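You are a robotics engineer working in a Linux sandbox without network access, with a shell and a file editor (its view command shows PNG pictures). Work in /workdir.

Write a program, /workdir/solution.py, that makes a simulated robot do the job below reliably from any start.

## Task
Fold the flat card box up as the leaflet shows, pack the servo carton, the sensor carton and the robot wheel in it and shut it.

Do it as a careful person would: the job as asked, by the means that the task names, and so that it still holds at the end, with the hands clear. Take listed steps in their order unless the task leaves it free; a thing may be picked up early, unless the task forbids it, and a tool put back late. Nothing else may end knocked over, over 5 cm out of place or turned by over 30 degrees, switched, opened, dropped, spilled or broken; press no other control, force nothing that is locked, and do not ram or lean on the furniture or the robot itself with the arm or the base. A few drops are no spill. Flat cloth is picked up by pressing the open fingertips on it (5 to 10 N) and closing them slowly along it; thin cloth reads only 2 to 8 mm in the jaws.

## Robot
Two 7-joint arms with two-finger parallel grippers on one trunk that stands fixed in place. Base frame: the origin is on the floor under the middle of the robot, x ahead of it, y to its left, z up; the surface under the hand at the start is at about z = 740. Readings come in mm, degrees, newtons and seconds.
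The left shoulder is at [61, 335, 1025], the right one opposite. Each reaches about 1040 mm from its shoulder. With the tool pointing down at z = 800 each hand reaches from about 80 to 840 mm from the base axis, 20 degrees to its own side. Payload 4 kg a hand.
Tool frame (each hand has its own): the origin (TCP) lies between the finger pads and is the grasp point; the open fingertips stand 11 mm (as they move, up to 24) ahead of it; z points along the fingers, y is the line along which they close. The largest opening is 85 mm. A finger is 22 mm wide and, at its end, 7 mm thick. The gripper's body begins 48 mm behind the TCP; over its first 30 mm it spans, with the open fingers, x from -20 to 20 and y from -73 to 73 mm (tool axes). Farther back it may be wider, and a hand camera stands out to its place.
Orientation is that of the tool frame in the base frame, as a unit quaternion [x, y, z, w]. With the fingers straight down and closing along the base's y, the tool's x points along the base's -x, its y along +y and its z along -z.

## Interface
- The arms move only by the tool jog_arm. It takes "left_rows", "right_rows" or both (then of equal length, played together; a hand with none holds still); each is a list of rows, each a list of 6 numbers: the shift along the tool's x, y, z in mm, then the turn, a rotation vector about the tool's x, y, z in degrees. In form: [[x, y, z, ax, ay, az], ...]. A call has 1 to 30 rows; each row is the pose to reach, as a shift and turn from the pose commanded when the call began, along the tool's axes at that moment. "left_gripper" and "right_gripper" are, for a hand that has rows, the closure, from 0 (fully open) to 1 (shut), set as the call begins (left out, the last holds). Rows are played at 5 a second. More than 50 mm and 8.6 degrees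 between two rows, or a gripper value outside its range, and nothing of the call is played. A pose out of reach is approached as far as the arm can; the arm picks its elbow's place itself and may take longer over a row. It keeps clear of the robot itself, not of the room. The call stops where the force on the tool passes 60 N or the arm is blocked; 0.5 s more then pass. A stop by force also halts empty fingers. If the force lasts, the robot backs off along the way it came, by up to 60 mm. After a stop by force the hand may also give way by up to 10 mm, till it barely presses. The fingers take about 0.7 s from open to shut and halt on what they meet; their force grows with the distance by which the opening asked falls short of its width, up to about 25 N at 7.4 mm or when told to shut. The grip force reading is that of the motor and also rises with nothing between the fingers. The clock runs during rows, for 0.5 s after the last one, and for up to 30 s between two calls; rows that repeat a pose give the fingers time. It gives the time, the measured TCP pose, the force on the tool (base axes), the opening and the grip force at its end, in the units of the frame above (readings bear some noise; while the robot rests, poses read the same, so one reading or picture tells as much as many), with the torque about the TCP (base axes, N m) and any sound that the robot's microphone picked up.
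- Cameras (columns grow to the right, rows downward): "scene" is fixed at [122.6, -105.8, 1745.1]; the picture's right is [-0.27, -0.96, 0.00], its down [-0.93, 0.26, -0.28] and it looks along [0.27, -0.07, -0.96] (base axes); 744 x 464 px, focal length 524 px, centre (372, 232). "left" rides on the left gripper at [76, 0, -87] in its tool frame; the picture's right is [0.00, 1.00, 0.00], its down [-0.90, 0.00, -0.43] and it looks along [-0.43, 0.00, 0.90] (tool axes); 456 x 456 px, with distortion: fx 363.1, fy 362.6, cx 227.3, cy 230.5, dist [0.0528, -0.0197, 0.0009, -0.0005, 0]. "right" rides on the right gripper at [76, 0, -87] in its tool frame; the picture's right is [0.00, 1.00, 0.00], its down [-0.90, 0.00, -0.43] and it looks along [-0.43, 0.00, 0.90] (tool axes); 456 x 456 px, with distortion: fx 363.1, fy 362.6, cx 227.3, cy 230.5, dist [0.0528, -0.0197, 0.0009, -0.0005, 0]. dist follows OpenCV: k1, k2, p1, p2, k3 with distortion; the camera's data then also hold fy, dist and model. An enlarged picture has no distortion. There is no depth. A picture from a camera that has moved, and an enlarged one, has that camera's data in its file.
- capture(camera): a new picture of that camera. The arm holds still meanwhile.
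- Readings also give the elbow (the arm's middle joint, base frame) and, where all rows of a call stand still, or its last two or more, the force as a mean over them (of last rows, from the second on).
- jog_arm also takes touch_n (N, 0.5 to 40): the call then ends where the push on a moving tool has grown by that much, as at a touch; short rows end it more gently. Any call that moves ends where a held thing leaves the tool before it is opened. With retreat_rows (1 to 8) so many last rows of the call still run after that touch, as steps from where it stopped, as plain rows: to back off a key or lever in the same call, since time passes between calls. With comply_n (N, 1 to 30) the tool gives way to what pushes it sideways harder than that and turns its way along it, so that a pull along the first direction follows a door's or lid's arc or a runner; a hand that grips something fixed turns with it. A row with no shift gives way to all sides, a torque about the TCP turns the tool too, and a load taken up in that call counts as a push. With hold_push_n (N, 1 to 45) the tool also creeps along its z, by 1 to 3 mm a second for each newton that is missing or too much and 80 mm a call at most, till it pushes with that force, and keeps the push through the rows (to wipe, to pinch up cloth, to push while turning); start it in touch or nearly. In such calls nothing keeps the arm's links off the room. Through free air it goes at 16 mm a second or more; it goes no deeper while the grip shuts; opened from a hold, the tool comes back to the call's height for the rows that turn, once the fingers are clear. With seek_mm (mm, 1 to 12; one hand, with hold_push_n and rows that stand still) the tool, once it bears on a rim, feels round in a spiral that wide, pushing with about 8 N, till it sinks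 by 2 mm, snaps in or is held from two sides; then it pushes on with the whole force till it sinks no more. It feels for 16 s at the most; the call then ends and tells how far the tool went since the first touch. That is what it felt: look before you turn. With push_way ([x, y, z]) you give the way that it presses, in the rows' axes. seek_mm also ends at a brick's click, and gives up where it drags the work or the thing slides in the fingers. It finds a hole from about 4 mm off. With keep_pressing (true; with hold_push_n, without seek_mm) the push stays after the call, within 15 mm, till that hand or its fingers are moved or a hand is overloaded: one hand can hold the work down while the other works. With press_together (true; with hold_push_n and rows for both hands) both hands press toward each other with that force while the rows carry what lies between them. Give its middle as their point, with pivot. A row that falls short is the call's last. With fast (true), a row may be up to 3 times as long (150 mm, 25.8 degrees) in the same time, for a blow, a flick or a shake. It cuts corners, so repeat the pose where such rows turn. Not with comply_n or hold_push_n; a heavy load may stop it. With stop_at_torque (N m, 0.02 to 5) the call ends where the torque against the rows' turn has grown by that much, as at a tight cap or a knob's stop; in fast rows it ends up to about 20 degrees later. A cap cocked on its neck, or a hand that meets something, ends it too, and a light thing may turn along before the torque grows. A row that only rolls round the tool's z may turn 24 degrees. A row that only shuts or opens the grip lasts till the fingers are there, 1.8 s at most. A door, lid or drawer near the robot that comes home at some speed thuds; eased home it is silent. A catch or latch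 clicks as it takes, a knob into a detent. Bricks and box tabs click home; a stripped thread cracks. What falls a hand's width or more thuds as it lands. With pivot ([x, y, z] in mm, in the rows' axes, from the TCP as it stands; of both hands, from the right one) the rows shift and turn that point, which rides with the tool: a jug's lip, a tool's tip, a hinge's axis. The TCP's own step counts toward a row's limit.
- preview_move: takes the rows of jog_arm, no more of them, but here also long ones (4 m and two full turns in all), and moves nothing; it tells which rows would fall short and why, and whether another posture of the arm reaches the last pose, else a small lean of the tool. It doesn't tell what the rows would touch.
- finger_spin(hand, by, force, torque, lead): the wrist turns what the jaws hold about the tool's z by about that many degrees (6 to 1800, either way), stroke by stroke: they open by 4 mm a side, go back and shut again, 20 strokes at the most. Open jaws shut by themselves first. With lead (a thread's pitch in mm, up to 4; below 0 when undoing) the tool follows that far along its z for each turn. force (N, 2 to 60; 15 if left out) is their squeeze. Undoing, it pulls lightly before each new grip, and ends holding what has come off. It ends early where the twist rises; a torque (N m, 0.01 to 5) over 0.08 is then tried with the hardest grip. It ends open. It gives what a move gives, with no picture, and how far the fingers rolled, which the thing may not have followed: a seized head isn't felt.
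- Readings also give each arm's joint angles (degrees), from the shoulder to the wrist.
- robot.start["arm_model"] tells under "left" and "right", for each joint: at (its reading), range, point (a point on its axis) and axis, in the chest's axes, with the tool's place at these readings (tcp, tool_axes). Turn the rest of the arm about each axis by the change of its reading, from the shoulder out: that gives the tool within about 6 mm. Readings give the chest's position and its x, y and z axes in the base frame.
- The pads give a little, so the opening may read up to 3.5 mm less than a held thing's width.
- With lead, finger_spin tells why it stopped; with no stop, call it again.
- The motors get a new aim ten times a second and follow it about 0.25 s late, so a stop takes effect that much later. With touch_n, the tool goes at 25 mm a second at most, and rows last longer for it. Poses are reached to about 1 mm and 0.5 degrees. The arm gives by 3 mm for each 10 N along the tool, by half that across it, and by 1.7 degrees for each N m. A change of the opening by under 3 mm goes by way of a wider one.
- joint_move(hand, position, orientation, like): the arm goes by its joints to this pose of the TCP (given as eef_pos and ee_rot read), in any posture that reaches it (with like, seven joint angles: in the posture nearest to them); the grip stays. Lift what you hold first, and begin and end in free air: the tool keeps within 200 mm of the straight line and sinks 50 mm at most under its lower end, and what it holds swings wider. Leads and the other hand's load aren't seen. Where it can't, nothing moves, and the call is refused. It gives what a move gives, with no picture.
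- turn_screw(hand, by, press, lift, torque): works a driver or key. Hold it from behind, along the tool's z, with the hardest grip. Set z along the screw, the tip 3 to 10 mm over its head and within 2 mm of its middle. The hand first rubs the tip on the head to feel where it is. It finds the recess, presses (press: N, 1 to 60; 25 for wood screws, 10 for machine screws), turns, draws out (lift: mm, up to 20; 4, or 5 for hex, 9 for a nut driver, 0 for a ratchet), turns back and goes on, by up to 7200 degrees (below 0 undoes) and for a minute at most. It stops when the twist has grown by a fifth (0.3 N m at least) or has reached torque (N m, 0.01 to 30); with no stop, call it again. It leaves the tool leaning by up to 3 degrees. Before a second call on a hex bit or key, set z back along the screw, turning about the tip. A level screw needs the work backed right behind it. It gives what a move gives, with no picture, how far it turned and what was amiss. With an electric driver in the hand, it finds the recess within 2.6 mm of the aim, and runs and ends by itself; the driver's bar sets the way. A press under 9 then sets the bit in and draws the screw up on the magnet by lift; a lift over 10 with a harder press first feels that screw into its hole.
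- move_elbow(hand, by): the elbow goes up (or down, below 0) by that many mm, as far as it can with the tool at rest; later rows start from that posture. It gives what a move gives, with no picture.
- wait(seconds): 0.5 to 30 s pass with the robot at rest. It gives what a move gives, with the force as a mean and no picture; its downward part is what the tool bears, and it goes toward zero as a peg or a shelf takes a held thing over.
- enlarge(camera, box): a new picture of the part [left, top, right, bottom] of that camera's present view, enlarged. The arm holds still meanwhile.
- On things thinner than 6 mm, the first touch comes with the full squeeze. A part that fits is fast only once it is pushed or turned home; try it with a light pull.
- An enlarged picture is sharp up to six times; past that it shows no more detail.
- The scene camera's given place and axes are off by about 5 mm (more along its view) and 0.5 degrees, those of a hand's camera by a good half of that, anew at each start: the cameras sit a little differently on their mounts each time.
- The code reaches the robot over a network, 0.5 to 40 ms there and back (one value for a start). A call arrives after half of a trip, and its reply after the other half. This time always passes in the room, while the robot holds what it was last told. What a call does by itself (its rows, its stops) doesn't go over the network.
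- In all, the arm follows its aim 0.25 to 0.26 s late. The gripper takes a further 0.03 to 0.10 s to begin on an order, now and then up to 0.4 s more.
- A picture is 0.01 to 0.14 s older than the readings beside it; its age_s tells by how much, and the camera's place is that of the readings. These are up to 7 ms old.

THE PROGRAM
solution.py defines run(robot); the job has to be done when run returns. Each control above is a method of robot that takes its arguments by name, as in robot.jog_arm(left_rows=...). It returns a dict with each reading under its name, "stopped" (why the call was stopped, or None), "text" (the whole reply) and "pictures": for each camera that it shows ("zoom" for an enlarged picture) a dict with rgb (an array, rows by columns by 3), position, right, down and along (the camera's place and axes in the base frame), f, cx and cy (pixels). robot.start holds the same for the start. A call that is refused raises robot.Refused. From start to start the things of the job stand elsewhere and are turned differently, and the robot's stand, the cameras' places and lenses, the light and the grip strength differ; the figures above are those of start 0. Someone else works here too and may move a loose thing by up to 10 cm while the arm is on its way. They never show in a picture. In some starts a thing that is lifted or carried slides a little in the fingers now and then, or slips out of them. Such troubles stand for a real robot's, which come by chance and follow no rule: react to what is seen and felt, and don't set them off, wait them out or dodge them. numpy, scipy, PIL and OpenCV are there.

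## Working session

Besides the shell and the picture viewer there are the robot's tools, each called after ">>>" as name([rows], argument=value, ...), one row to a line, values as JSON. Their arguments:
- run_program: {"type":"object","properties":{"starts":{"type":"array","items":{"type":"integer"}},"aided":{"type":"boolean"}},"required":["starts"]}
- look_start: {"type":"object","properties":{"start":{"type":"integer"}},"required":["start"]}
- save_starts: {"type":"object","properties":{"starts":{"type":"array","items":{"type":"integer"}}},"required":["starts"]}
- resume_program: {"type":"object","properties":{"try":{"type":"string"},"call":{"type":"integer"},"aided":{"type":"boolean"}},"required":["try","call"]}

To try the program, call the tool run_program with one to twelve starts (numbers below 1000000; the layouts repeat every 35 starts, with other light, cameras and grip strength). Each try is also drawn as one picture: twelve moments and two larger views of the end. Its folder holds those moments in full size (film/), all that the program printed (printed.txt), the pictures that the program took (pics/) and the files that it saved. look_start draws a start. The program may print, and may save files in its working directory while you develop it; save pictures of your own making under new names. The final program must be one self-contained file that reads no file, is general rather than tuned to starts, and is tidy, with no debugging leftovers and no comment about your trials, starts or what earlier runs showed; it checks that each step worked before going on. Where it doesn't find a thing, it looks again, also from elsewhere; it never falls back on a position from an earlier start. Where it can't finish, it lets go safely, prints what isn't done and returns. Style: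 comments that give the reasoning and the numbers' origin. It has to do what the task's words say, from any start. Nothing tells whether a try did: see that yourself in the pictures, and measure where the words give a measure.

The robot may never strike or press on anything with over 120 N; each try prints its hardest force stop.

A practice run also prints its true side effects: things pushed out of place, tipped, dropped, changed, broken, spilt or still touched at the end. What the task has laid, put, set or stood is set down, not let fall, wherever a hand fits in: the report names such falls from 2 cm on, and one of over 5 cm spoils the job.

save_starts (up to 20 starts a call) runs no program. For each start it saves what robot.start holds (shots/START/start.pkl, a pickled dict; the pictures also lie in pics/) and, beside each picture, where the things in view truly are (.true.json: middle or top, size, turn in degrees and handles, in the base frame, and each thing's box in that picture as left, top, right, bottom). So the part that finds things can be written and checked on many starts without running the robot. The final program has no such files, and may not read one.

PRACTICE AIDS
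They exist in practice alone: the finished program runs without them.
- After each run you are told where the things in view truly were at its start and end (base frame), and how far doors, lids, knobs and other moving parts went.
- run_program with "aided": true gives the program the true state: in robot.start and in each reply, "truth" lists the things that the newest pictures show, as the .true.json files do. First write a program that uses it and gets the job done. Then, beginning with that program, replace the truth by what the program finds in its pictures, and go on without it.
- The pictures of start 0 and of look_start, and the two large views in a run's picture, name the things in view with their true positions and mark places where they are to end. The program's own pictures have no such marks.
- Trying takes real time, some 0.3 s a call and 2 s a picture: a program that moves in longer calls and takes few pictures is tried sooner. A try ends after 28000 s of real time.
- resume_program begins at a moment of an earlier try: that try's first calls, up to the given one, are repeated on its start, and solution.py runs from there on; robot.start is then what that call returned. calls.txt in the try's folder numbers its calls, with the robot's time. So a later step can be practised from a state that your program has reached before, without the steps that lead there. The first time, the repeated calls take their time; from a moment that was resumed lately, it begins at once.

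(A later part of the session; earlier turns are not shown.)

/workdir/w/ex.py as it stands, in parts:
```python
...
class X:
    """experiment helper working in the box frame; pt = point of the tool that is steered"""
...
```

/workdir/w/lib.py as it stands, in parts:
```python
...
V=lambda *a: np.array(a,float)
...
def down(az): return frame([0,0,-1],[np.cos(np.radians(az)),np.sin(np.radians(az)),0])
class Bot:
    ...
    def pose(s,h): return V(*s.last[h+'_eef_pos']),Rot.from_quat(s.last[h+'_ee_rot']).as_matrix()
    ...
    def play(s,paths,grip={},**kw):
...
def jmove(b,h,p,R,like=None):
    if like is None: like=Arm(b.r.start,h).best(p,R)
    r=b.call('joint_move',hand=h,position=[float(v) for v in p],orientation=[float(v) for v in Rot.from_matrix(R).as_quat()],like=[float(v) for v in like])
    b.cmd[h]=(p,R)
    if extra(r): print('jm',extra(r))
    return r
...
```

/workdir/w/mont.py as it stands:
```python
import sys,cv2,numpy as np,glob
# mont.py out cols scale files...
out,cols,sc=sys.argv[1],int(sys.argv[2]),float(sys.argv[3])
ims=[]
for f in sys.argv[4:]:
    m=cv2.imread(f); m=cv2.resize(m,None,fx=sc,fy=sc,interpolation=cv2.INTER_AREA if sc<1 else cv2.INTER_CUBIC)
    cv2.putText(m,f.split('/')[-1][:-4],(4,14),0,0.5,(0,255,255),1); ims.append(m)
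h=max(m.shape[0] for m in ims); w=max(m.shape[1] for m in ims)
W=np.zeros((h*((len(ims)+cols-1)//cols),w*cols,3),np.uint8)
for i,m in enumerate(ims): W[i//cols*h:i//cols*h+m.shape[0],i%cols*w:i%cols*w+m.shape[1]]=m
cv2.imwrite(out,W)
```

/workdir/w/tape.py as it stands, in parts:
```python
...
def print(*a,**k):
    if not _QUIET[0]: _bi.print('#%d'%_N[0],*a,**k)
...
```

View /workdir/w/m.png

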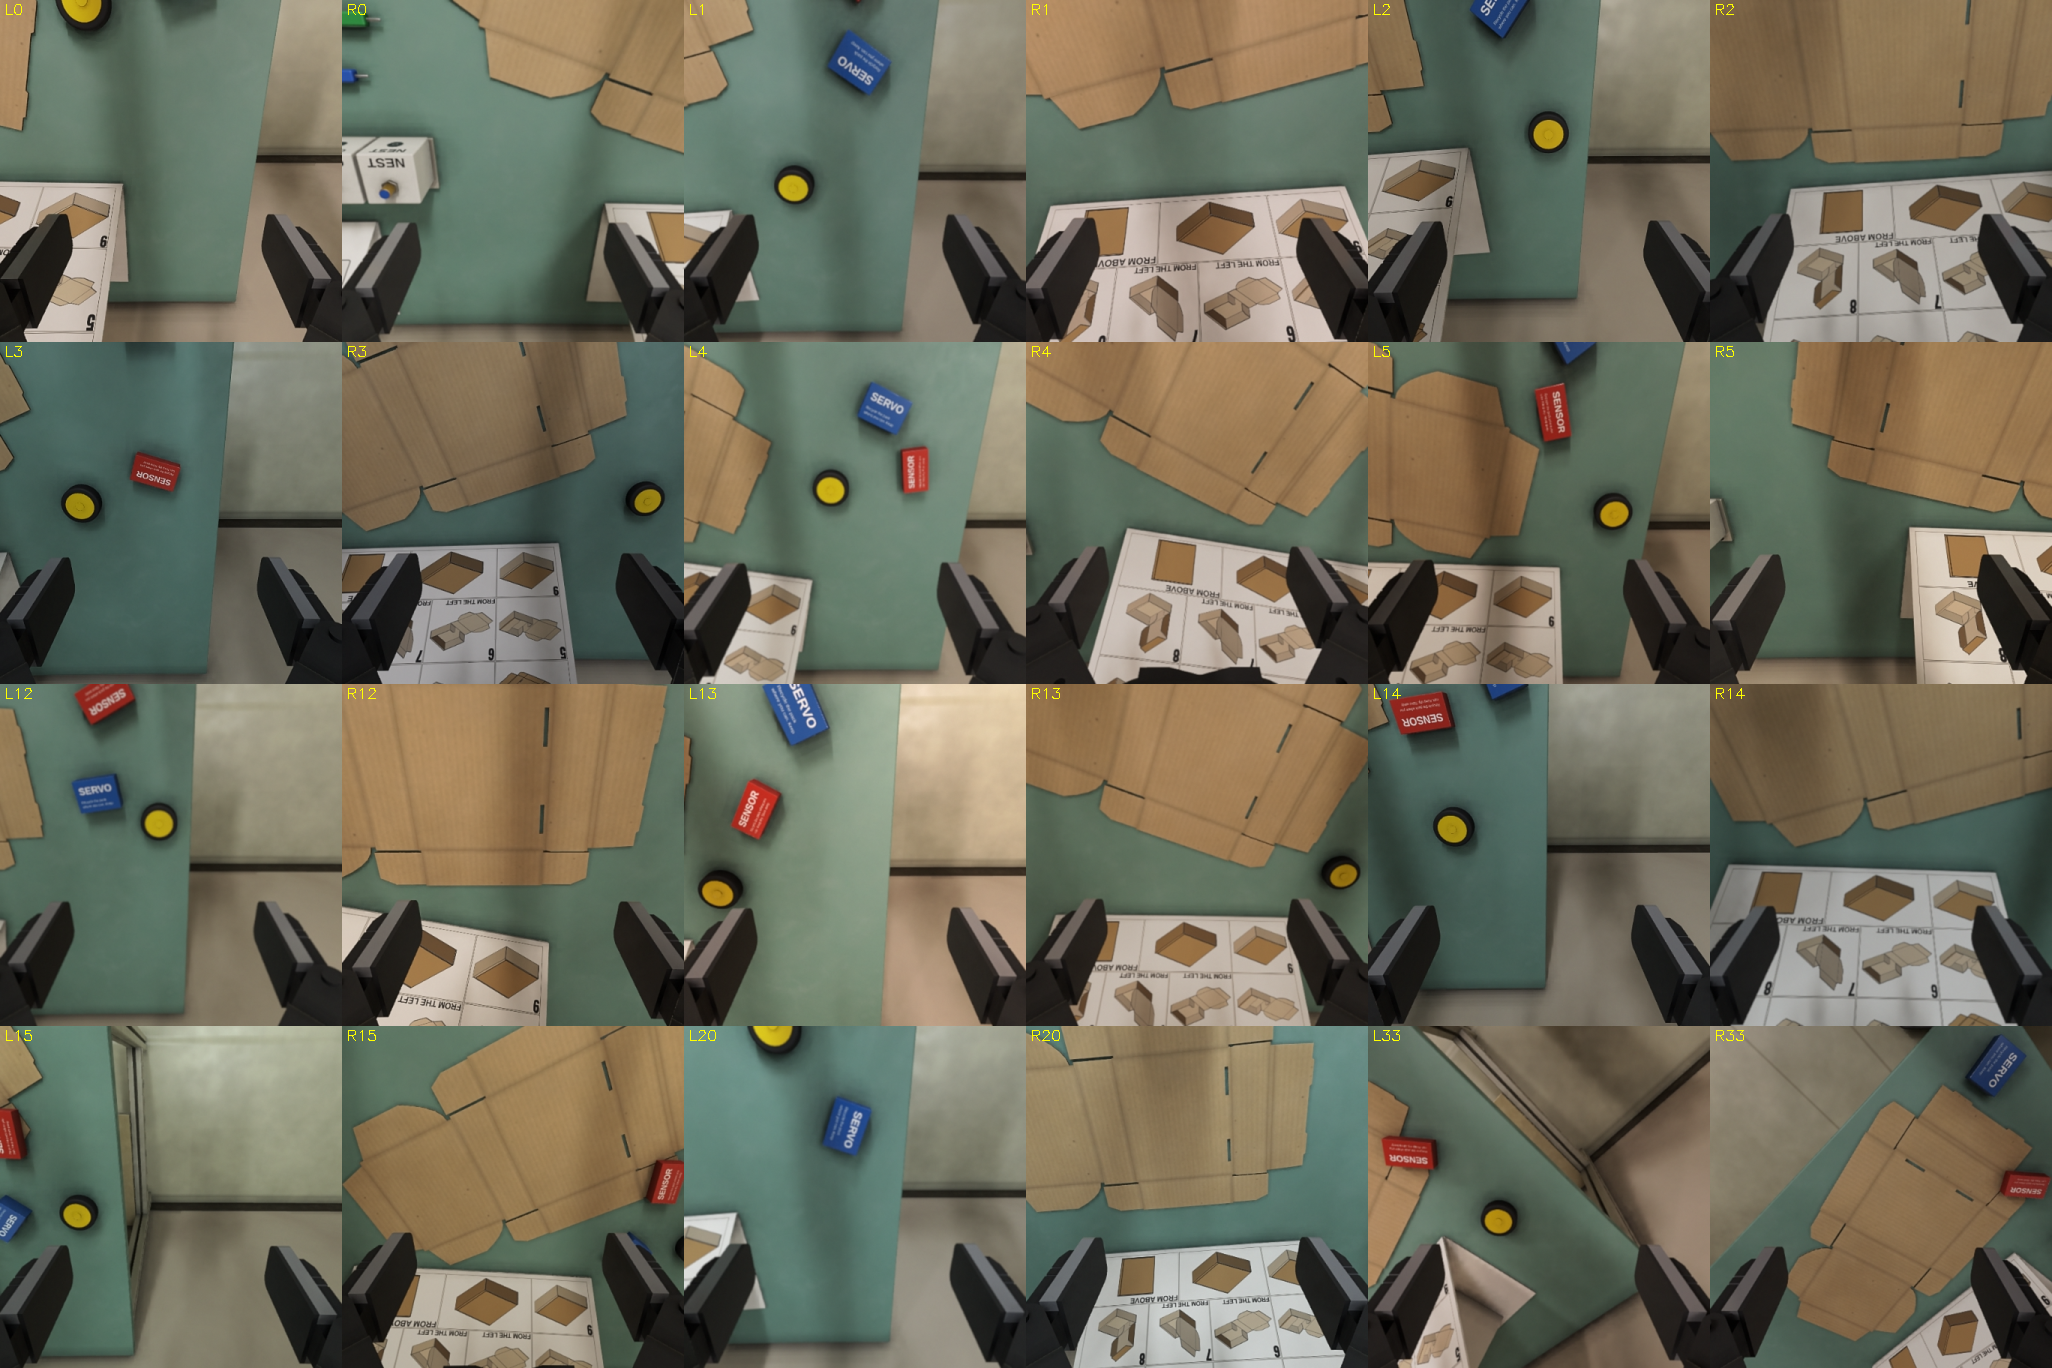

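```bash
cd /workdir
cat > w/lay.py <<'E'
import pickle,json,glob,numpy as np,cv2
np.set_printoptions(precision=2,suppress=True,linewidth=200)
def things(n):
    d={}
    for c in('scene','left','right'):
        for t in json.load(open(f'shots/{n}/pics/000_{c}.true.json'))['things']: d[t['name']]=t
    return d
def proj(p,P):
    d=P-p['position']; z=d@p['along']; x=d@p['right']/z; y=d@p['down']/z
    if 'dist' in p:
        k1,k2,p1,p2,k3=p['dist']; r=x*x+y*y; g=1+k1*r+k2*r*r
        x,y=x*g+2*p1*x*y+p2*(r+2*x*x),y*g+p1*(r+2*y*y)+2*p2*x*y
    return np.stack([x*p['f']+p['cx'],y*p.get('fy',p['f'])+p['cy']],-1)
if __name__=='__main__':
  for n in range(35):
    s=pickle.load(open(f'shots/{n}/start.pkl','rb')); T=things(n)
    out=[]
    for c in('left','right'):
        p=s['pictures'][c]; R=__import__('scipy.spatial.transform',fromlist=['x']).Rotation.from_quat(s[c+'_ee_rot']).as_matrix()
        out.append((R.T@(p['position']-s[c+'_eef_pos'])).round()); out.append(R.T@p['along']); out.append(p['f']); out.append(p['rgb'].shape[:2])
    print(n,T['flat card box']['foot_top_z'],T['flat card box']['size'],T.get('box leaflet',{}).get('size'),*out,s['chest position'])
  print(s['arm_model']['left']['range'])
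E
python3 w/lay.py
```

```text
0 [740.0, 743.0] [183.0, 163.0, 3.0] None [ 76.  -1. -88.] [-0.43 -0.    0.9 ] 363.1 (456, 456) [ 76.   0. -86.] [-0.43 -0.    0.9 ] 363.1 (456, 456) [-0.3, -0.0, 1024.6]
1 [740.0, 743.0] [183.0, 163.0, 3.0] [420.0, 193.0, 265.0] [ 77.  -0. -88.] [-0.43  0.    0.9 ] 363.1 (456, 456) [ 76.  -0. -86.] [-0.43 -0.    0.9 ] 363.1 (456, 456) [-0.0, 0.1, 1024.8]
2 [740.0, 743.0] [183.0, 163.0, 3.0] [420.0, 193.0, 265.0] [ 76.  -0. -87.] [-0.43 -0.    0.9 ] 363.1 (456, 456) [ 76.  -0. -87.] [-0.43 -0.    0.9 ] 363.1 (456, 456) [0.2, 0.1, 1024.9]
3 [740.0, 743.0] [183.0, 163.0, 3.0] [420.0, 193.0, 265.0] [ 77.   0. -87.] [-0.43 -0.    0.9 ] 363.1 (456, 456) [ 76.  -0. -86.] [-0.43 -0.    0.9 ] 363.1 (456, 456) [0.2, -0.1, 1024.8]
4 [740.0, 743.0] [183.0, 163.0, 3.0] [420.0, 193.0, 265.0] [ 76.   1. -88.] [-0.43  0.    0.9 ] 363.1 (456, 456) [ 78.   0. -85.] [-0.43  0.    0.9 ] 363.1 (456, 456) [0.1, -0.1, 1025.0]
5 [740.0, 743.0] [183.0, 163.0, 3.0] None [ 76.  -0. -88.] [-0.43  0.    0.9 ] 363.1 (456, 456) [ 76.   0. -87.] [-0.43 -0.    0.9 ] 363.1 (456, 456) [-0.1, 0.1, 1024.8]
6 [740.0, 743.0] [183.0, 163.0, 3.0] None [ 76.   0. -88.] [-0.43  0.    0.9 ] 363.1 (456, 456) [ 77.  -0. -87.] [-0.43  0.    0.9 ] 363.1 (456, 456) [-0.0, 0.0, 1024.8]
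7 [740.0, 743.0] [183.0, 163.0, 3.0] None [ 76.  -0. -88.] [-0.43  0.    0.9 ] 363.1 (456, 456) [ 76.  -0. -87.] [-0.43  0.    0.9 ] 363.1 (456, 456) [0.0, -0.0, 1024.8]
8 [740.0, 743.0] [183.0, 163.0, 3.0] [420.0, 193.0, 265.0] [ 76.   0. -88.] [-0.43  0.    0.9 ] 363.1 (456, 456) [ 76.   0. -87.] [-0.43  0.    0.9 ] 363.1 (456, 456) [-0.2, 0.0, 1024.8]
9 [740.0, 743.0] [183.0, 163.0, 3.0] None [ 77.   0. -88.] [-0.43  0.    0.9 ] 363.1 (456, 456) [ 76.  -0. -86.] [-0.43  0.    0.9 ] 363.1 (456, 456) [0.0, 0.1, 1024.8]
10 [740.0, 743.0] [183.0, 163.0, 3.0] [420.0, 193.0, 265.0] [ 76.   0. -88.] [-0.43  0.    0.9 ] 363.1 (456, 456) [ 77.  -0. -87.] [-0.43  0.    0.9 ] 363.1 (456, 456) [-0.0, 0.1, 1024.8]
11 [740.0, 743.0] [183.0, 163.0, 3.0] [420.0, 193.0, 265.0] [ 76.   1. -88.] [-0.43  0.    0.9 ] 363.1 (456, 456) [ 77.   0. -87.] [-0.43  0.    0.9 ] 363.1 (456, 456) [-0.0, 0.0, 1024.9]
12 [740.0, 743.0] [183.0, 163.0, 3.0] [420.0, 193.0, 265.0] [ 77.  -0. -88.] [-0.43  0.    0.9 ] 363.1 (456, 456) [ 76.  -0. -87.] [-0.43  0.    0.9 ] 363.1 (456, 456) [-0.1, -0.0, 1024.8]
13 [740.0, 743.0] [183.0, 163.0, 3.0] None [ 77.  -0. -88.] [-0.43 -0.    0.9 ] 363.1 (456, 456) [ 76.  -0. -86.] [-0.43 -0.    0.9 ] 363.1 (456, 456) [-0.2, -0.1, 1024.7]
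14 [740.0, 743.0] [183.0, 163.0, 3.0] [420.0, 193.0, 265.0] [ 77.  -0. -88.] [-0.43 -0.    0.9 ] 363.1 (456, 456) [ 77.  -0. -87.] [-0.43 -0.    0.9 ] 363.1 (456, 456) [0.1, -0.0, 1024.8]
15 [740.0, 743.0] [183.0, 163.0, 3.0] None [ 77.   0. -88.] [-0.43  0.    0.9 ] 363.1 (456, 456) [ 77.  -0. -86.] [-0.43  0.    0.9 ] 363.1 (456, 456) [0.1, -0.2, 1024.9]
16 [740.0, 743.0] [183.0, 163.0, 3.0] [420.0, 193.0, 265.0] [ 76.   0. -87.] [-0.43  0.    0.9 ] 363.1 (456, 456) [ 76.   0. -86.] [-0.43  0.    0.9 ] 363.1 (456, 456) [0.1, -0.0, 1024.7]
17 [740.0, 743.0] [183.0, 163.0, 3.0] [420.0, 193.0, 265.0] [ 76.   1. -88.] [-0.43 -0.    0.9 ] 363.1 (456, 456) [ 76.   0. -86.] [-0.43 -0.    0.9 ] 363.1 (456, 456) [0.0, 0.0, 1024.8]
18 [740.0, 743.0] [183.0, 163.0, 3.0] [420.0, 193.0, 265.0] [ 76.  -0. -88.] [-0.43  0.    0.9 ] 363.1 (456, 456) [ 76.   0. -86.] [-0.43  0.    0.9 ] 363.1 (456, 456) [-0.1, -0.0, 1024.7]
19 [740.0, 743.0] [183.0, 163.0, 3.0] None [ 77.  -0. -88.] [-0.43  0.    0.9 ] 363.1 (456, 456) [ 76.  -0. -87.] [-0.43  0.    0.9 ] 363.1 (456, 456) [0.0, 0.0, 1024.8]
20 [740.0, 743.0] [183.0, 163.0, 3.0] [420.0, 193.0, 265.0] [ 76.  -0. -88.] [-0.43  0.    0.9 ] 363.1 (456, 456) [ 76.  -0. -86.] [-0.43  0.    0.9 ] 363.1 (456, 456) [0.0, -0.0, 1024.7]
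21 [740.0, 743.0] [183.0, 163.0, 3.0] [420.0, 193.0, 265.0] [ 76.   0. -88.] [-0.43  0.    0.9 ] 363.1 (456, 456) [ 76.   0. -86.] [-0.43  0.    0.9 ] 363.1 (456, 456) [0.2, -0.1, 1024.8]
22 [740.0, 743.0] [183.0, 163.0, 3.0] [420.0, 193.0, 265.0] [ 76.   0. -88.] [-0.43 -0.    0.9 ] 363.1 (456, 456) [ 76.   0. -87.] [-0.43 -0.    0.9 ] 363.1 (456, 456) [0.1, 0.1, 1024.8]
23 [740.0, 743.0] [183.0, 163.0, 3.0] None [ 77.   0. -88.] [-0.43  0.    0.9 ] 363.1 (456, 456) [ 76.  -0. -87.] [-0.43  0.    0.9 ] 363.1 (456, 456) [-0.0, -0.0, 1024.8]
24 [740.0, 743.0] [183.0, 163.0, 3.0] [420.0, 193.0, 265.0] [ 76.  -0. -88.] [-0.43  0.    0.9 ] 363.1 (456, 456) [ 76.   0. -87.] [-0.43  0.    0.9 ] 363.1 (456, 456) [-0.1, -0.0, 1025.0]
25 [740.0, 743.0] [183.0, 163.0, 3.0] None [ 77.   1. -88.] [-0.43 -0.    0.9 ] 363.1 (456, 456) [ 77.   0. -86.] [-0.43 -0.    0.9 ] 363.1 (456, 456) [-0.0, 0.1, 1025.0]
26 [740.0, 743.0] [183.0, 163.0, 3.0] None [ 76.   0. -88.] [-0.43 -0.    0.9 ] 363.1 (456, 456) [ 76.  -0. -86.] [-0.43 -0.    0.9 ] 363.1 (456, 456) [-0.0, -0.3, 1025.0]
27 [740.0, 743.0] [183.0, 163.0, 3.0] None [ 76.   0. -88.] [-0.43 -0.    0.9 ] 363.1 (456, 456) [ 76.   0. -86.] [-0.43  0.    0.9 ] 363.1 (456, 456) [-0.0, -0.2, 1024.8]
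28 [740.0, 743.0] [183.0, 163.0, 3.0] None [ 77.   0. -88.] [-0.43  0.    0.9 ] 363.1 (456, 456) [ 76.  -0. -86.] [-0.43  0.    0.9 ] 363.1 (456, 456) [-0.2, -0.0, 1024.8]
29 [740.0, 743.0] [183.0, 163.0, 3.0] [420.0, 193.0, 265.0] [ 76.   0. -88.] [-0.43 -0.    0.9 ] 363.1 (456, 456) [ 77.  -0. -87.] [-0.43 -0.    0.9 ] 363.1 (456, 456) [-0.0, 0.1, 1024.8]
30 [740.0, 743.0] [183.0, 163.0, 3.0] [420.0, 193.0, 265.0] [ 76.  -0. -88.] [-0.43  0.    0.9 ] 363.1 (456, 456) [ 76.  -0. -87.] [-0.43  0.    0.9 ] 363.1 (456, 456) [0.1, 0.1, 1024.6]
31 [740.0, 743.0] [183.0, 163.0, 3.0] [420.0, 193.0, 265.0] [ 76.   0. -87.] [-0.43  0.    0.9 ] 363.1 (456, 456) [ 77.   0. -87.] [-0.43 -0.    0.9 ] 363.1 (456, 456) [0.1, 0.0, 1024.6]
32 [740.0, 743.0] [183.0, 163.0, 3.0] [420.0, 193.0, 265.0] [ 76.   0. -88.] [-0.43  0.    0.9 ] 363.1 (456, 456) [ 77.   0. -86.] [-0.43 -0.    0.9 ] 363.1 (456, 456) [-0.0, 0.1, 1024.9]
33 [740.0, 743.0] [183.0, 163.0, 3.0] None [ 75.   0. -88.] [-0.43  0.    0.9 ] 363.1 (456, 456) [ 77.   0. -86.] [-0.43  0.    0.9 ] 363.1 (456, 456) [-0.1, -0.1, 1024.8]
34 [740.0, 743.0] [183.0, 163.0, 3.0] None [ 76.   0. -86.] [-0.43  0.    0.9 ] 363.1 (456, 456) [ 77.   0. -86.] [-0.43  0.    0.9 ] 363.1 (456, 456) [0.0, -0.1, 1024.7]
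[[-175.0, 175.0], [-126.0, 126.0], [-175.0, 175.0], [2.0, 145.0], [-175.0, 175.0], [-117.0, 117.0], [-175.0, 175.0]]
```

```bash
cd /workdir && cat > w/s1.py <<'E'
def run(robot):
    x=X(robot); b=x.b; out=[]
    def cap(c,tag):
        r=robot.capture(camera=c); out.append((tag,c,r['pictures'][c],b.pose(c) if c!='scene' else None,{k:v for k,v in r.items() if k not in('pictures',)}))
    jmove(b,'left',V(330,150,1150),down(180)); jmove(b,'right',V(330,-300,1150),down(180))
    b.play({h:[b.cmd[h]]*3 for h in b.cmd},{'left':0,'right':0})
    for c in('left','right','scene'): cap(c,'survey')
    try:
        for n in('servo carton','sensor carton','robot wheel'):
            if n in x.T:
                c=x.T[n]['centre']; jmove(b,'left',V(c[0],c[1],1020),down(180 if c[0]>420 else 90)); cap('left',n)
        b.play({h:[b.cmd[h]]*3 for h in b.cmd},{'left':1,'right':1})
        c=x.O+x.B@V(0,60,0)
        if c[1]>-330:
            jmove(b,'right',V(330,-480,1050),down(180))
            for az in(180,90,0): jmove(b,'left',V(c[0],c[1]+60,1000),down(az)); cap('left','cal')
        jmove(b,'left',V(400,250,1050),down(180))
        for az in(180,-90,0): jmove(b,'right',V(c[0],c[1]-60,1000),down(az)); cap('right','cal')
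    except Exception as e: print(repr(e)[:200])
    pickle.dump((robot.start['truth'],out),open('z.pkl','wb'))
E
cat w/lib.py w/ex.py w/s1.py > solution.py
```

```text
(no output)
```

>>> run_program(starts=[4,5,17,33], aided=true)

```text
start 4: the program ran to its end; ended at 126 s after 27 calls; force stops 0; side effects: none; picture: runs/043_start4/film.png
truly, at the start (base frame, mm): flat card box middle [425.0, -212.0, 742.0], turned 151.0 degrees; servo carton middle [398.0, 156.0, 752.0], turned 65.0 degrees; flat card box inside top [424.0, -213.0, 743.0], turned 151.0 degrees; sensor carton middle [482.0, 205.0, 750.0], turned -173.0 degrees; robot wheel middle [510.0, 81.0, 750.0], turned 114.0 degrees; flat card box left side middle [529.0, -269.0, 742.0], turned to -0.0 degrees (shut 90.0, open 0.0); flat card box left back ear middle [477.0, -363.0, 742.0], turned to -0.0 degrees (shut 90.0, open 0.0); flat card box back wall middle [373.0, -307.0, 742.0], turned to -0.1 degrees (shut 90.0, open 0.0); flat card box left front ear middle [580.0, -174.0, 742.0], turned to -0.0 degrees (shut 90.0, open 0.0); flat card box front wall middle [477.0, -117.0, 742.0], turned to 0.0 degrees (shut 90.0, open 0.0); flat card box wall top middle [492.0, -91.0, 742.0], turned to -0.0 degrees (shut 90.0, open 0.0); box leaflet middle [746.0, -185.0, 873.0], turned -100.0 degrees; flat card box right side middle [322.0, -155.0, 742.0], turned to -0.0 degrees (shut 90.0, open 0.0); flat card box left lid wing middle [416.0, -452.0, 741.0], turned to -0.0 degrees (shut 90.0, open 0.0); flat card box inner wall middle [506.0, -65.0, 742.0], turned to 0.0 degrees (shut 90.0, open 0.0); flat card box lid middle [323.0, -397.0, 741.0], turned to 0.1 degrees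 (shut 90.0, open 0.0)
truly, at the end (base frame, mm): flat card box middle [425.0, -212.0, 742.0], turned 151.0 degrees; servo carton middle [398.0, 156.0, 752.0], turned 65.0 degrees; flat card box inside top [424.0, -213.0, 743.0], turned 151.0 degrees; sensor carton middle [482.0, 205.0, 750.0], turned -173.0 degrees; robot wheel middle [510.0, 81.0, 750.0], turned 114.0 degrees; flat card box back wall middle [373.0, -307.0, 742.0], turned to -0.1 degrees (shut 90.0, open 0.0); flat card box left back ear middle [477.0, -363.0, 742.0], turned to -0.0 degrees (shut 90.0, open 0.0); flat card box lid middle [323.0, -397.0, 741.0], turned to 0.1 degrees (shut 90.0, open 0.0); flat card box left lid wing middle [416.0, -452.0, 741.0], turned to -0.0 degrees (shut 90.0, open 0.0); flat card box left side middle [529.0, -269.0, 742.0], turned to -0.0 degrees (shut 90.0, open 0.0); flat card box right back ear middle [270.0, -249.0, 742.0], turned to -0.0 degrees (shut 90.0, open 0.0); flat card box right lid wing middle [227.0, -348.0, 741.0], turned to 0.0 degrees (shut 90.0, open 0.0); flat card box right side middle [322.0, -155.0, 742.0], turned to -0.0 degrees (shut 90.0, open 0.0); flat card box lid flap middle [276.0, -483.0, 741.0], turned to -0.0 degrees (shut 90.0, open 0.0); flat card box front wall middle [477.0, -117.0, 742.0], turned to 0.0 degrees (shut 90.0, open 0.0); flat card box left front ear middle [580.0, -174.0, 742.0], turned to -0.0 degrees (shut 90.0, open 0.0)
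truly, parts that move: flat card box left side turns from 90 (shut) to 0 (open) degrees: -0 at the start, -0 to -0 on the way, -0 at the end; flat card box left back ear turns from 90 (shut) to 0 (open) degrees: -0 at the start, -0 to -0 on the way, -0 at the end; flat card box back wall turns from 90 (shut) to 0 (open) degrees: -0.1 at the start, -0.1 to -0.1 on the way, -0.1 at the end; flat card box left front ear turns from 90 (shut) to 0 (open) degrees: -0 at the start, -0 to -0 on the way, -0 at the end; flat card box front wall turns from 90 (shut) to 0 (open) degrees: 0 at the start, 0 to 0 on the way, 0 at the end; flat card box wall top turns from 90 (shut) to 0 (open) degrees: -0 at the start, -0 to -0 on the way, -0 at the end; flat card box right side turns from 90 (shut) to 0 (open) degrees: -0 at the start, -0 to -0 on the way, -0 at the end; flat card box left lid wing turns from 90 (shut) to 0 (open) degrees: -0 at the start, -0 to -0 on the way, -0 at the end

start 5: the program ran to its end; ended at 138 s after 27 calls; force stops 0; side effects: none; picture: runs/043_start5/film.png
truly, at the start (base frame, mm): flat card box middle [447.0, -262.0, 742.0], turned -14.0 degrees; servo carton middle [321.0, 111.0, 752.0], turned 34.0 degrees; flat card box inside top [448.0, -261.0, 743.0], turned -14.0 degrees; sensor carton middle [409.0, 95.0, 750.0], turned 11.0 degrees; robot wheel middle [548.0, 188.0, 750.0], turned 25.0 degrees; flat card box right front ear middle [537.0, -395.0, 742.0], turned to -0.0 degrees (shut 90.0, open 0.0); flat card box lid flap middle [520.0, 39.0, 741.0], turned to -0.0 degrees (shut 90.0, open 0.0); flat card box right side middle [562.0, -290.0, 742.0], turned to -0.0 degrees (shut 90.0, open 0.0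); flat card box front wall middle [422.0, -368.0, 742.0], turned to 0.0 degrees (shut 90.0, open 0.0); flat card box wall top middle [415.0, -397.0, 742.0], turned to -0.0 degrees (shut 90.0, open 0.0); flat card box left lid wing middle [393.0, -29.0, 741.0], turned to -0.0 degrees (shut 90.0, open 0.0); flat card box inner wall middle [408.0, -425.0, 742.0], turned to 0.0 degrees (shut 90.0, open 0.0); flat card box lid middle [497.0, -57.0, 741.0], turned to 0.1 degrees (shut 90.0, open 0.0); flat card box right back ear middle [587.0, -185.0, 742.0], turned to -0.0 degrees (shut 90.0, open 0.0); flat card box back wall middle [473.0, -157.0, 742.0], turned to -0.1 degrees (shut 90.0, open 0.0); flat card box left front ear middle [307.0, -339.0, 742.0], turned to -0.0 degrees (shut 90.0, open 0.0)
truly, at the end (base frame, mm): flat card box middle [447.0, -262.0, 742.0], turned -14.0 degrees; servo carton middle [321.0, 111.0, 752.0], turned 34.0 degrees; flat card box inside top [448.0, -261.0, 743.0], turned -14.0 degrees; sensor carton middle [409.0, 95.0, 750.0], turned 11.0 degrees; robot wheel middle [548.0, 188.0, 750.0], turned 25.0 degrees; flat card box right side middle [562.0, -290.0, 742.0], turned to -0.0 degrees (shut 90.0, open 0.0); flat card box back wall middle [473.0, -157.0, 742.0], turned to -0.1 degrees (shut 90.0, open 0.0); flat card box front wall middle [422.0, -368.0, 742.0], turned to 0.0 degrees (shut 90.0, open 0.0); flat card box left side middle [332.0, -235.0, 742.0], turned to -0.0 degrees (shut 90.0, open 0.0); flat card box wall top middle [415.0, -397.0, 742.0], turned to -0.0 degrees (shut 90.0, open 0.0); flat card box right back ear middle [587.0, -185.0, 742.0], turned to -0.0 degrees (shut 90.0, open 0.0); flat card box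 right front ear middle [537.0, -395.0, 742.0], turned to -0.0 degrees (shut 90.0, open 0.0); flat card box left back ear middle [358.0, -130.0, 742.0], turned to -0.0 degrees (shut 90.0, open 0.0); flat card box inner wall middle [408.0, -425.0, 742.0], turned to 0.0 degrees (shut 90.0, open 0.0); flat card box left front ear middle [307.0, -339.0, 742.0], turned to -0.0 degrees (shut 90.0, open 0.0); flat card box lid middle [497.0, -57.0, 741.0], turned to 0.1 degrees (shut 90.0, open 0.0)
truly, parts that move: flat card box right front ear turns from 90 (shut) to 0 (open) degrees: -0 at the start, -0 to -0 on the way, -0 at the end; flat card box lid flap turns from 90 (shut) to 0 (open) degrees: -0 at the start, -0 to -0 on the way, -0 at the end; flat card box right side turns from 90 (shut) to 0 (open) degrees: -0 at the start, -0 to -0 on the way, -0 at the end; flat card box front wall turns from 90 (shut) to 0 (open) degrees: 0 at the start, 0 to 0 on the way, 0 at the end; flat card box wall top turns from 90 (shut) to 0 (open) degrees: -0 at the start, -0 to -0 on the way, -0 at the end; flat card box left lid wing turns from 90 (shut) to 0 (open) degrees: -0 at the start, -0 to -0 on the way, -0 at the end; flat card box inner wall turns from 90 (shut) to 0 (open) degrees: 0 at the start, 0 to 0 on the way, 0 at the end; flat card box lid turns from 90 (shut) to 0 (open) degrees: 0.1 at the start, 0.1 to 0.1 on the way, 0.1 at the end

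start 17: the program ran to its end; ended at 126 s after 27 calls; force stops 0; side effects: none; picture: runs/043_start17/film.png
truly, at the start (base frame, mm): flat card box middle [385.0, -188.0, 742.0], turned 172.0 degrees; servo carton middle [343.0, 168.0, 752.0], turned -73.0 degrees; flat card box inside top [384.0, -190.0, 743.0], turned 172.0 degrees; sensor carton middle [620.0, 65.0, 750.0], turned -103.0 degrees; robot wheel middle [588.0, 156.0, 750.0], turned -66.0 degrees; box leaflet middle [713.0, -240.0, 873.0], turned -88.0 degrees; flat card box left side middle [502.0, -205.0, 742.0], turned to -0.0 degrees (shut 90.0, open 0.0); flat card box left front ear middle [516.0, -98.0, 742.0], turned to -0.0 degrees (shut 90.0, open 0.0); flat card box left back ear middle [487.0, -311.0, 742.0], turned to -0.0 degrees (shut 90.0, open 0.0); flat card box front wall middle [400.0, -81.0, 742.0], turned to 0.0 degrees (shut 90.0, open 0.0); flat card box back wall middle [370.0, -295.0, 742.0], turned to -0.1 degrees (shut 90.0, open 0.0); flat card box wall top middle [404.0, -51.0, 742.0], turned to -0.0 degrees (shut 90.0, open 0.0); flat card box inner wall middle [408.0, -22.0, 742.0], turned to 0.0 degrees (shut 90.0, open 0.0); flat card box left lid wing middle [461.0, -416.0, 741.0], turned to -0.0 degrees (shut 90.0, open 0.0); marker pen middle [864.0, -80.0, 963.0], turned 90.0 degrees; flat card box right side middle [268.0, -172.0, 742.0], turned to -0.0 degrees (shut 90.0, open 0.0)
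truly, at the end (base frame, mm): flat card box middle [385.0, -188.0, 742.0], turned 172.0 degrees; servo carton middle [343.0, 168.0, 752.0], turned -73.0 degrees; flat card box inside top [384.0, -190.0, 743.0], turned 172.0 degrees; sensor carton middle [620.0, 65.0, 750.0], turned -103.0 degrees; robot wheel middle [588.0, 156.0, 750.0], turned -66.0 degrees; flat card box back wall middle [370.0, -295.0, 742.0], turned to -0.1 degrees (shut 90.0, open 0.0); flat card box lid middle [355.0, -397.0, 741.0], turned to 0.1 degrees (shut 90.0, open 0.0); flat card box left back ear middle [487.0, -311.0, 742.0], turned to -0.0 degrees (shut 90.0, open 0.0); flat card box right back ear middle [253.0, -278.0, 742.0], turned to -0.0 degrees (shut 90.0, open 0.0); flat card box left lid wing middle [461.0, -416.0, 741.0], turned to -0.0 degrees (shut 90.0, open 0.0); flat card box right lid wing middle [248.0, -386.0, 741.0], turned to -0.0 degrees (shut 90.0, open 0.0); flat card box left side middle [502.0, -205.0, 742.0], turned to -0.0 degrees (shut 90.0, open 0.0); flat card box right side middle [268.0, -172.0, 742.0], turned to -0.0 degrees (shut 90.0, open 0.0); flat card box lid flap middle [342.0, -495.0, 741.0], turned to -0.0 degrees (shut 90.0, open 0.0); flat card box front wall middle [400.0, -81.0, 742.0], turned to 0.0 degrees (shut 90.0, open 0.0); flat card box left front ear middle [516.0, -98.0, 742.0], turned to -0.0 degrees (shut 90.0, open 0.0)
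truly, parts that move: flat card box left side turns from 90 (shut) to 0 (open) degrees: -0 at the start, -0 to -0 on the way, -0 at the end; flat card box left front ear turns from 90 (shut) to 0 (open) degrees: -0 at the start, -0 to -0 on the way, -0 at the end; flat card box left back ear turns from 90 (shut) to 0 (open) degrees: -0 at the start, -0 to -0 on the way, -0 at the end; flat card box front wall turns from 90 (shut) to 0 (open) degrees: 0 at the start, 0 to 0 on the way, 0 at the end; flat card box back wall turns from 90 (shut) to 0 (open) degrees: -0.1 at the start, -0.1 to -0.1 on the way, -0.1 at the end; flat card box wall top turns from 90 (shut) to 0 (open) degrees: -0 at the start, -0 to -0 on the way, -0 at the end; flat card box inner wall turns from 90 (shut) to 0 (open) degrees: 0 at the start, 0 to 0 on the way, 0 at the end; flat card box left lid wing turns from 90 (shut) to 0 (open) degrees: -0 at the start, -0 to -0 on the way, -0 at the end

start 33: the program ran to its end; ended at 58 s after 14 calls; force stops 0; side effects: none; picture: runs/043_start33/film.png
truly, at the start (base frame, mm): flat card box middle [579.0, -106.0, 741.0], turned -122.0 degrees; servo carton middle [349.0, -13.0, 752.0], turned -33.0 degrees; flat card box inside top [580.0, -107.0, 743.0], turned -122.0 degrees; sensor carton middle [517.0, 64.0, 753.0], turned -95.0 degrees; robot wheel middle [620.0, 176.0, 750.0], turned -18.0 degrees; flat card box right front ear middle [425.0, -150.0, 741.0], turned to -0.0 degrees (shut 90.0, open 0.0); flat card box right side middle [517.0, -206.0, 741.0], turned to -0.0 degrees (shut 90.0, open 0.0); flat card box left front ear middle [549.0, 51.0, 741.0], turned to -0.0 degrees (shut 90.0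, open 0.0); flat card box front wall middle [487.0, -49.0, 741.0], turned to -0.0 degrees (shut 90.0, open 0.0); flat card box wall top middle [461.0, -33.0, 741.0], turned to 0.0 degrees (shut 90.0, open 0.0); flat card box inner wall middle [436.0, -18.0, 741.0], turned to 0.0 degrees (shut 90.0, open 0.0); flat card box right back ear middle [608.0, -263.0, 741.0], turned to 0.0 degrees (shut 90.0, open 0.0); flat card box left side middle [641.0, -5.0, 741.0], turned to -0.0 degrees (shut 90.0, open 0.0); flat card box back wall middle [671.0, -163.0, 741.0], turned to -0.0 degrees (shut 90.0, open 0.0)
truly, at the end (base frame, mm): flat card box middle [579.0, -106.0, 741.0], turned -122.0 degrees; servo carton middle [349.0, -13.0, 752.0], turned -33.0 degrees; flat card box inside top [580.0, -107.0, 743.0], turned -122.0 degrees; sensor carton middle [517.0, 64.0, 753.0], turned -95.0 degrees; robot wheel middle [620.0, 176.0, 750.0], turned -18.0 degrees; flat card box left front ear middle [549.0, 51.0, 741.0], turned to -0.0 degrees (shut 90.0, open 0.0); flat card box left side middle [641.0, -5.0, 741.0], turned to -0.0 degrees (shut 90.0, open 0.0); marker pen middle [950.0, 201.0, 963.0], turned 135.0 degrees; box leaflet middle [880.0, 24.0, 873.0], turned -39.0 degrees; flat card box front wall middle [487.0, -49.0, 741.0], turned to -0.0 degrees (shut 90.0, open 0.0); flat card box wall top middle [461.0, -33.0, 741.0], turned to 0.0 degrees (shut 90.0, open 0.0); flat card box left back ear middle [732.0, -62.0, 741.0], turned to 0.0 degrees (shut 90.0, open 0.0); flat card box inner wall middle [436.0, -18.0, 741.0], turned to 0.0 degrees (shut 90.0, open 0.0); flat card box back wall middle [671.0, -163.0, 741.0], turned to -0.0 degrees (shut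 90.0, open 0.0)
truly, parts that move: flat card box right front ear turns from 90 (shut) to 0 (open) degrees: -0 at the start, -0 to -0 on the way, -0 at the end; flat card box right side turns from 90 (shut) to 0 (open) degrees: -0 at the start, -0 to -0 on the way, -0 at the end; flat card box left front ear turns from 90 (shut) to 0 (open) degrees: -0 at the start, -0 to -0 on the way, -0 at the end; flat card box front wall turns from 90 (shut) to 0 (open) degrees: -0 at the start, -0 to -0 on the way, -0 at the end; flat card box wall top turns from 90 (shut) to 0 (open) degrees: 0 at the start, 0 to 0 on the way, 0 at the end; flat card box inner wall turns from 90 (shut) to 0 (open) degrees: 0 at the start, 0 to 0 on the way, 0 at the end; flat card box right back ear turns from 90 (shut) to 0 (open) degrees: 0 at the start, 0 to 0 on the way, 0 at the end; flat card box left side turns from 90 (shut) to 0 (open) degrees: -0 at the start, -0 to -0 on the way, -0 at the end
ValueError('max() iterable argument is empty')
```

```bash
cd /workdir; ls runs | tail -4; tail -n1 runs/04[3-6]*/calls.txt; ls -la --time-style=full-iso runs/04[3-6]*/z.pkl
```

```text
043_start17
043_start33
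043_start4
043_start5
==> runs/043_start17/calls.txt <==
27 125.5 s capture

==> runs/043_start33/calls.txt <==
14 57.9 s joint_move

==> runs/043_start4/calls.txt <==
27 126.1 s capture

==> runs/043_start5/calls.txt <==
27 138.2 s capture
-rw-r--r-- 1 agent agent 7943113 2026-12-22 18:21:21.436418815 +0000 runs/043_start17/z.pkl
-rw-r--r-- 1 agent agent 4172096 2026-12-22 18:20:14.880416382 +0000 runs/043_start33/z.pkl
-rw-r--r-- 1 agent agent 7943550 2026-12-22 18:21:19.528418745 +0000 runs/043_start4/z.pkl
-rw-r--r-- 1 agent agent 7942475 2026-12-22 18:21:27.673452386 +0000 runs/043_start5/z.pkl
```

```bash
cd /workdir; cat runs/043_start4/calls.txt | tr '\n' ';'; ls runs/043_start4/pics/*.png | wc -l; python3 w/mont.py w/m.png 6 0.72 $(ls runs/043_start4/pics/*[th].png; ls runs/043_start17/pics/*t.png | head -8;  ls runs/043_start33/pics/*t.png | head -5)
```

```text
1 1.7 s joint_move;2 6.3 s joint_move;3 7.5 s jog_arm;4 7.5 s capture;5 7.5 s capture;6 7.5 s capture;7 21.6 s joint_move;8 21.6 s capture;9 36.3 s joint_move;10 36.3 s capture;11 37.9 s joint_move;12 37.9 s capture;13 39.8 s jog_arm;14 56.7 s joint_move;15 59.0 s joint_move;16 59.0 s capture;17 73.2 s joint_move;18 73.2 s capture;19 78.5 s joint_move;20 78.5 s capture;21 90.3 s joint_move;22 107.0 s joint_move;23 107.0 s capture;24 120.8 s joint_move;25 120.8 s capture;26 126.1 s joint_move;27 126.1 s capture;15
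```

View /workdir/w/m.png

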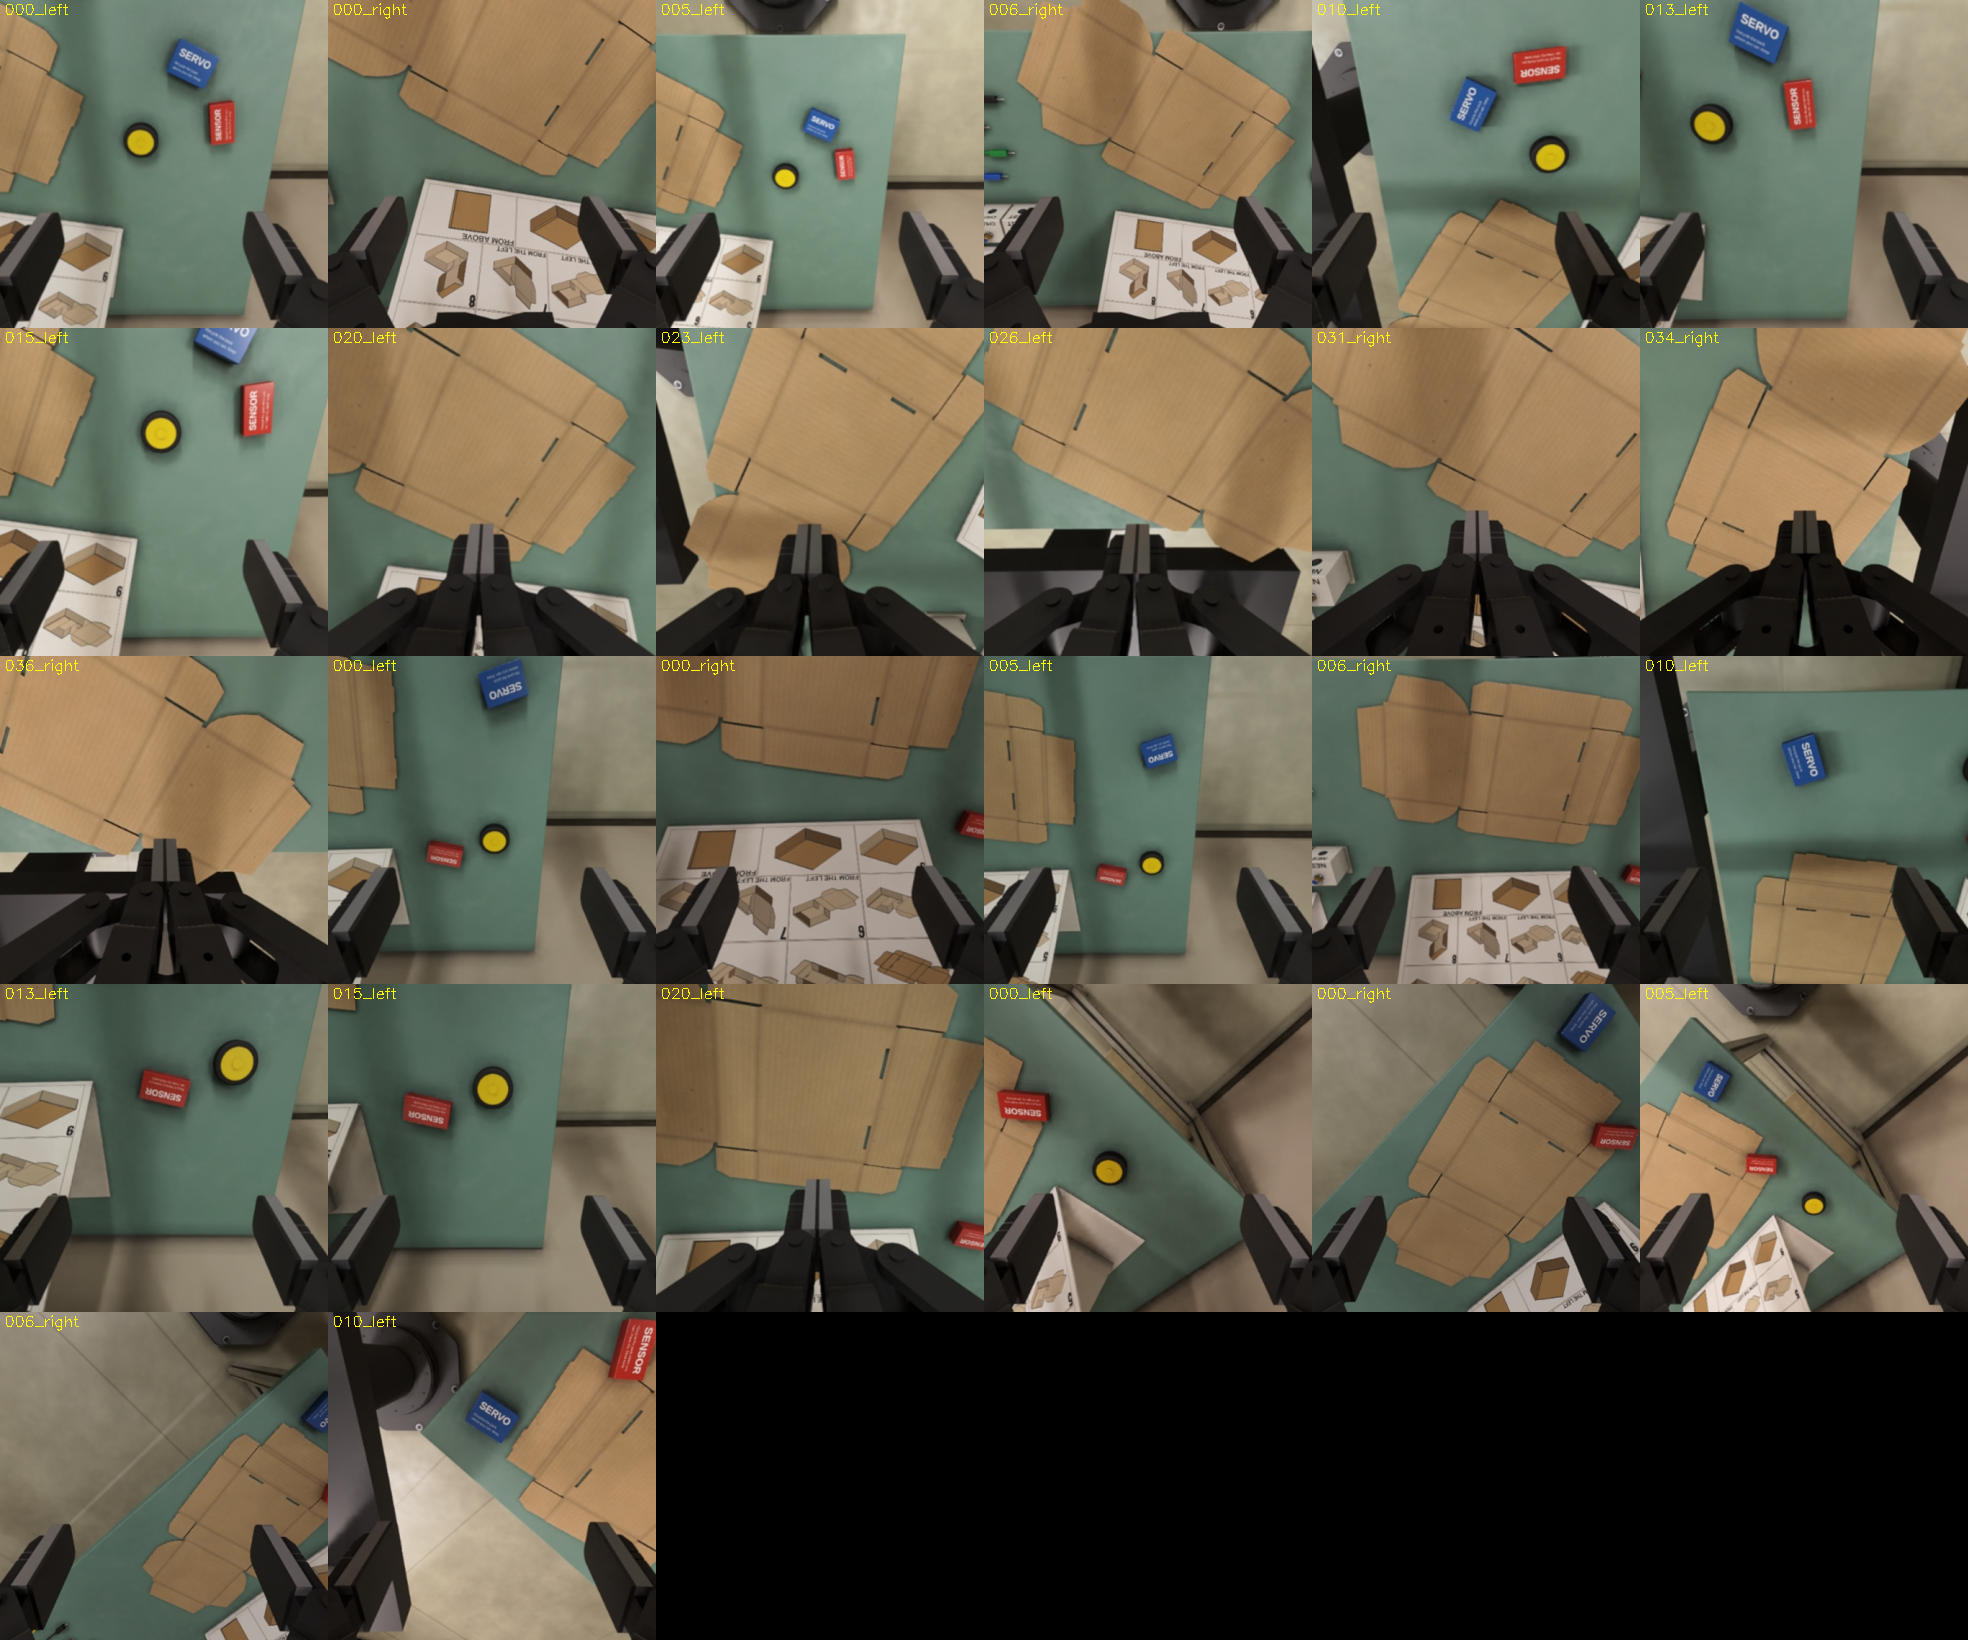

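```bash
cd /workdir; cat > w/col.py <<'E'
import sys; sys.path.insert(0,'w')
from lay import *
import matplotlib; matplotlib.use('Agg'); import matplotlib.pyplot as plt
fig,ax=plt.subplots(1,2,figsize=(20,10))
H=np.zeros((300,300)); H2=H.copy(); meds=[]
for n in range(35):
    s=pickle.load(open(f'shots/{n}/start.pkl','rb'))
    for c in('left','right'):
        im=cv2.GaussianBlur(s['pictures'][c]['rgb'].astype(np.float32),(0,0),0.8)+3
        L=np.log(im); a=L[...,0]-L[...,1]; b=L[...,1]-L[...,2]; ok=im.max(2)>45
        g=ok&(a<-0.15)&(b>-0.25)&(b<0.3)
        ma,mb=np.median(a[g]),np.median(b[g]); meds.append((ma,mb,g.mean(),np.median(im[g][:,1])))
        H+=np.histogram2d(a[ok],b[ok],300,[[-1,1],[-0.8,1.2]])[0]
        H2+=np.histogram2d(a[ok]-ma,b[ok]-mb,300,[[-0.6,1.4],[-0.8,1.2]])[0]
m=np.array(meds); print(m.mean(0),m.std(0),m.min(0),m.max(0))
ax[0].imshow(np.log1p(H.T),origin='lower',extent=[-1,1,-0.8,1.2]); ax[1].imshow(np.log1p(H2.T),origin='lower',extent=[-0.6,1.4,-0.8,1.2])
for a in ax: a.grid(alpha=.3)
plt.tight_layout(); plt.savefig('w/m.png',dpi=80)
E
python3 w/col.py
```

```text
Traceback (most recent call last):
  File "/workdir/w/col.py", line 3, in <module>
    import matplotlib; matplotlib.use('Agg'); import matplotlib.pyplot as plt
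    ^^^^^^^^^^^^^^^^^
ModuleNotFoundError: No module named 'matplotlib'
```

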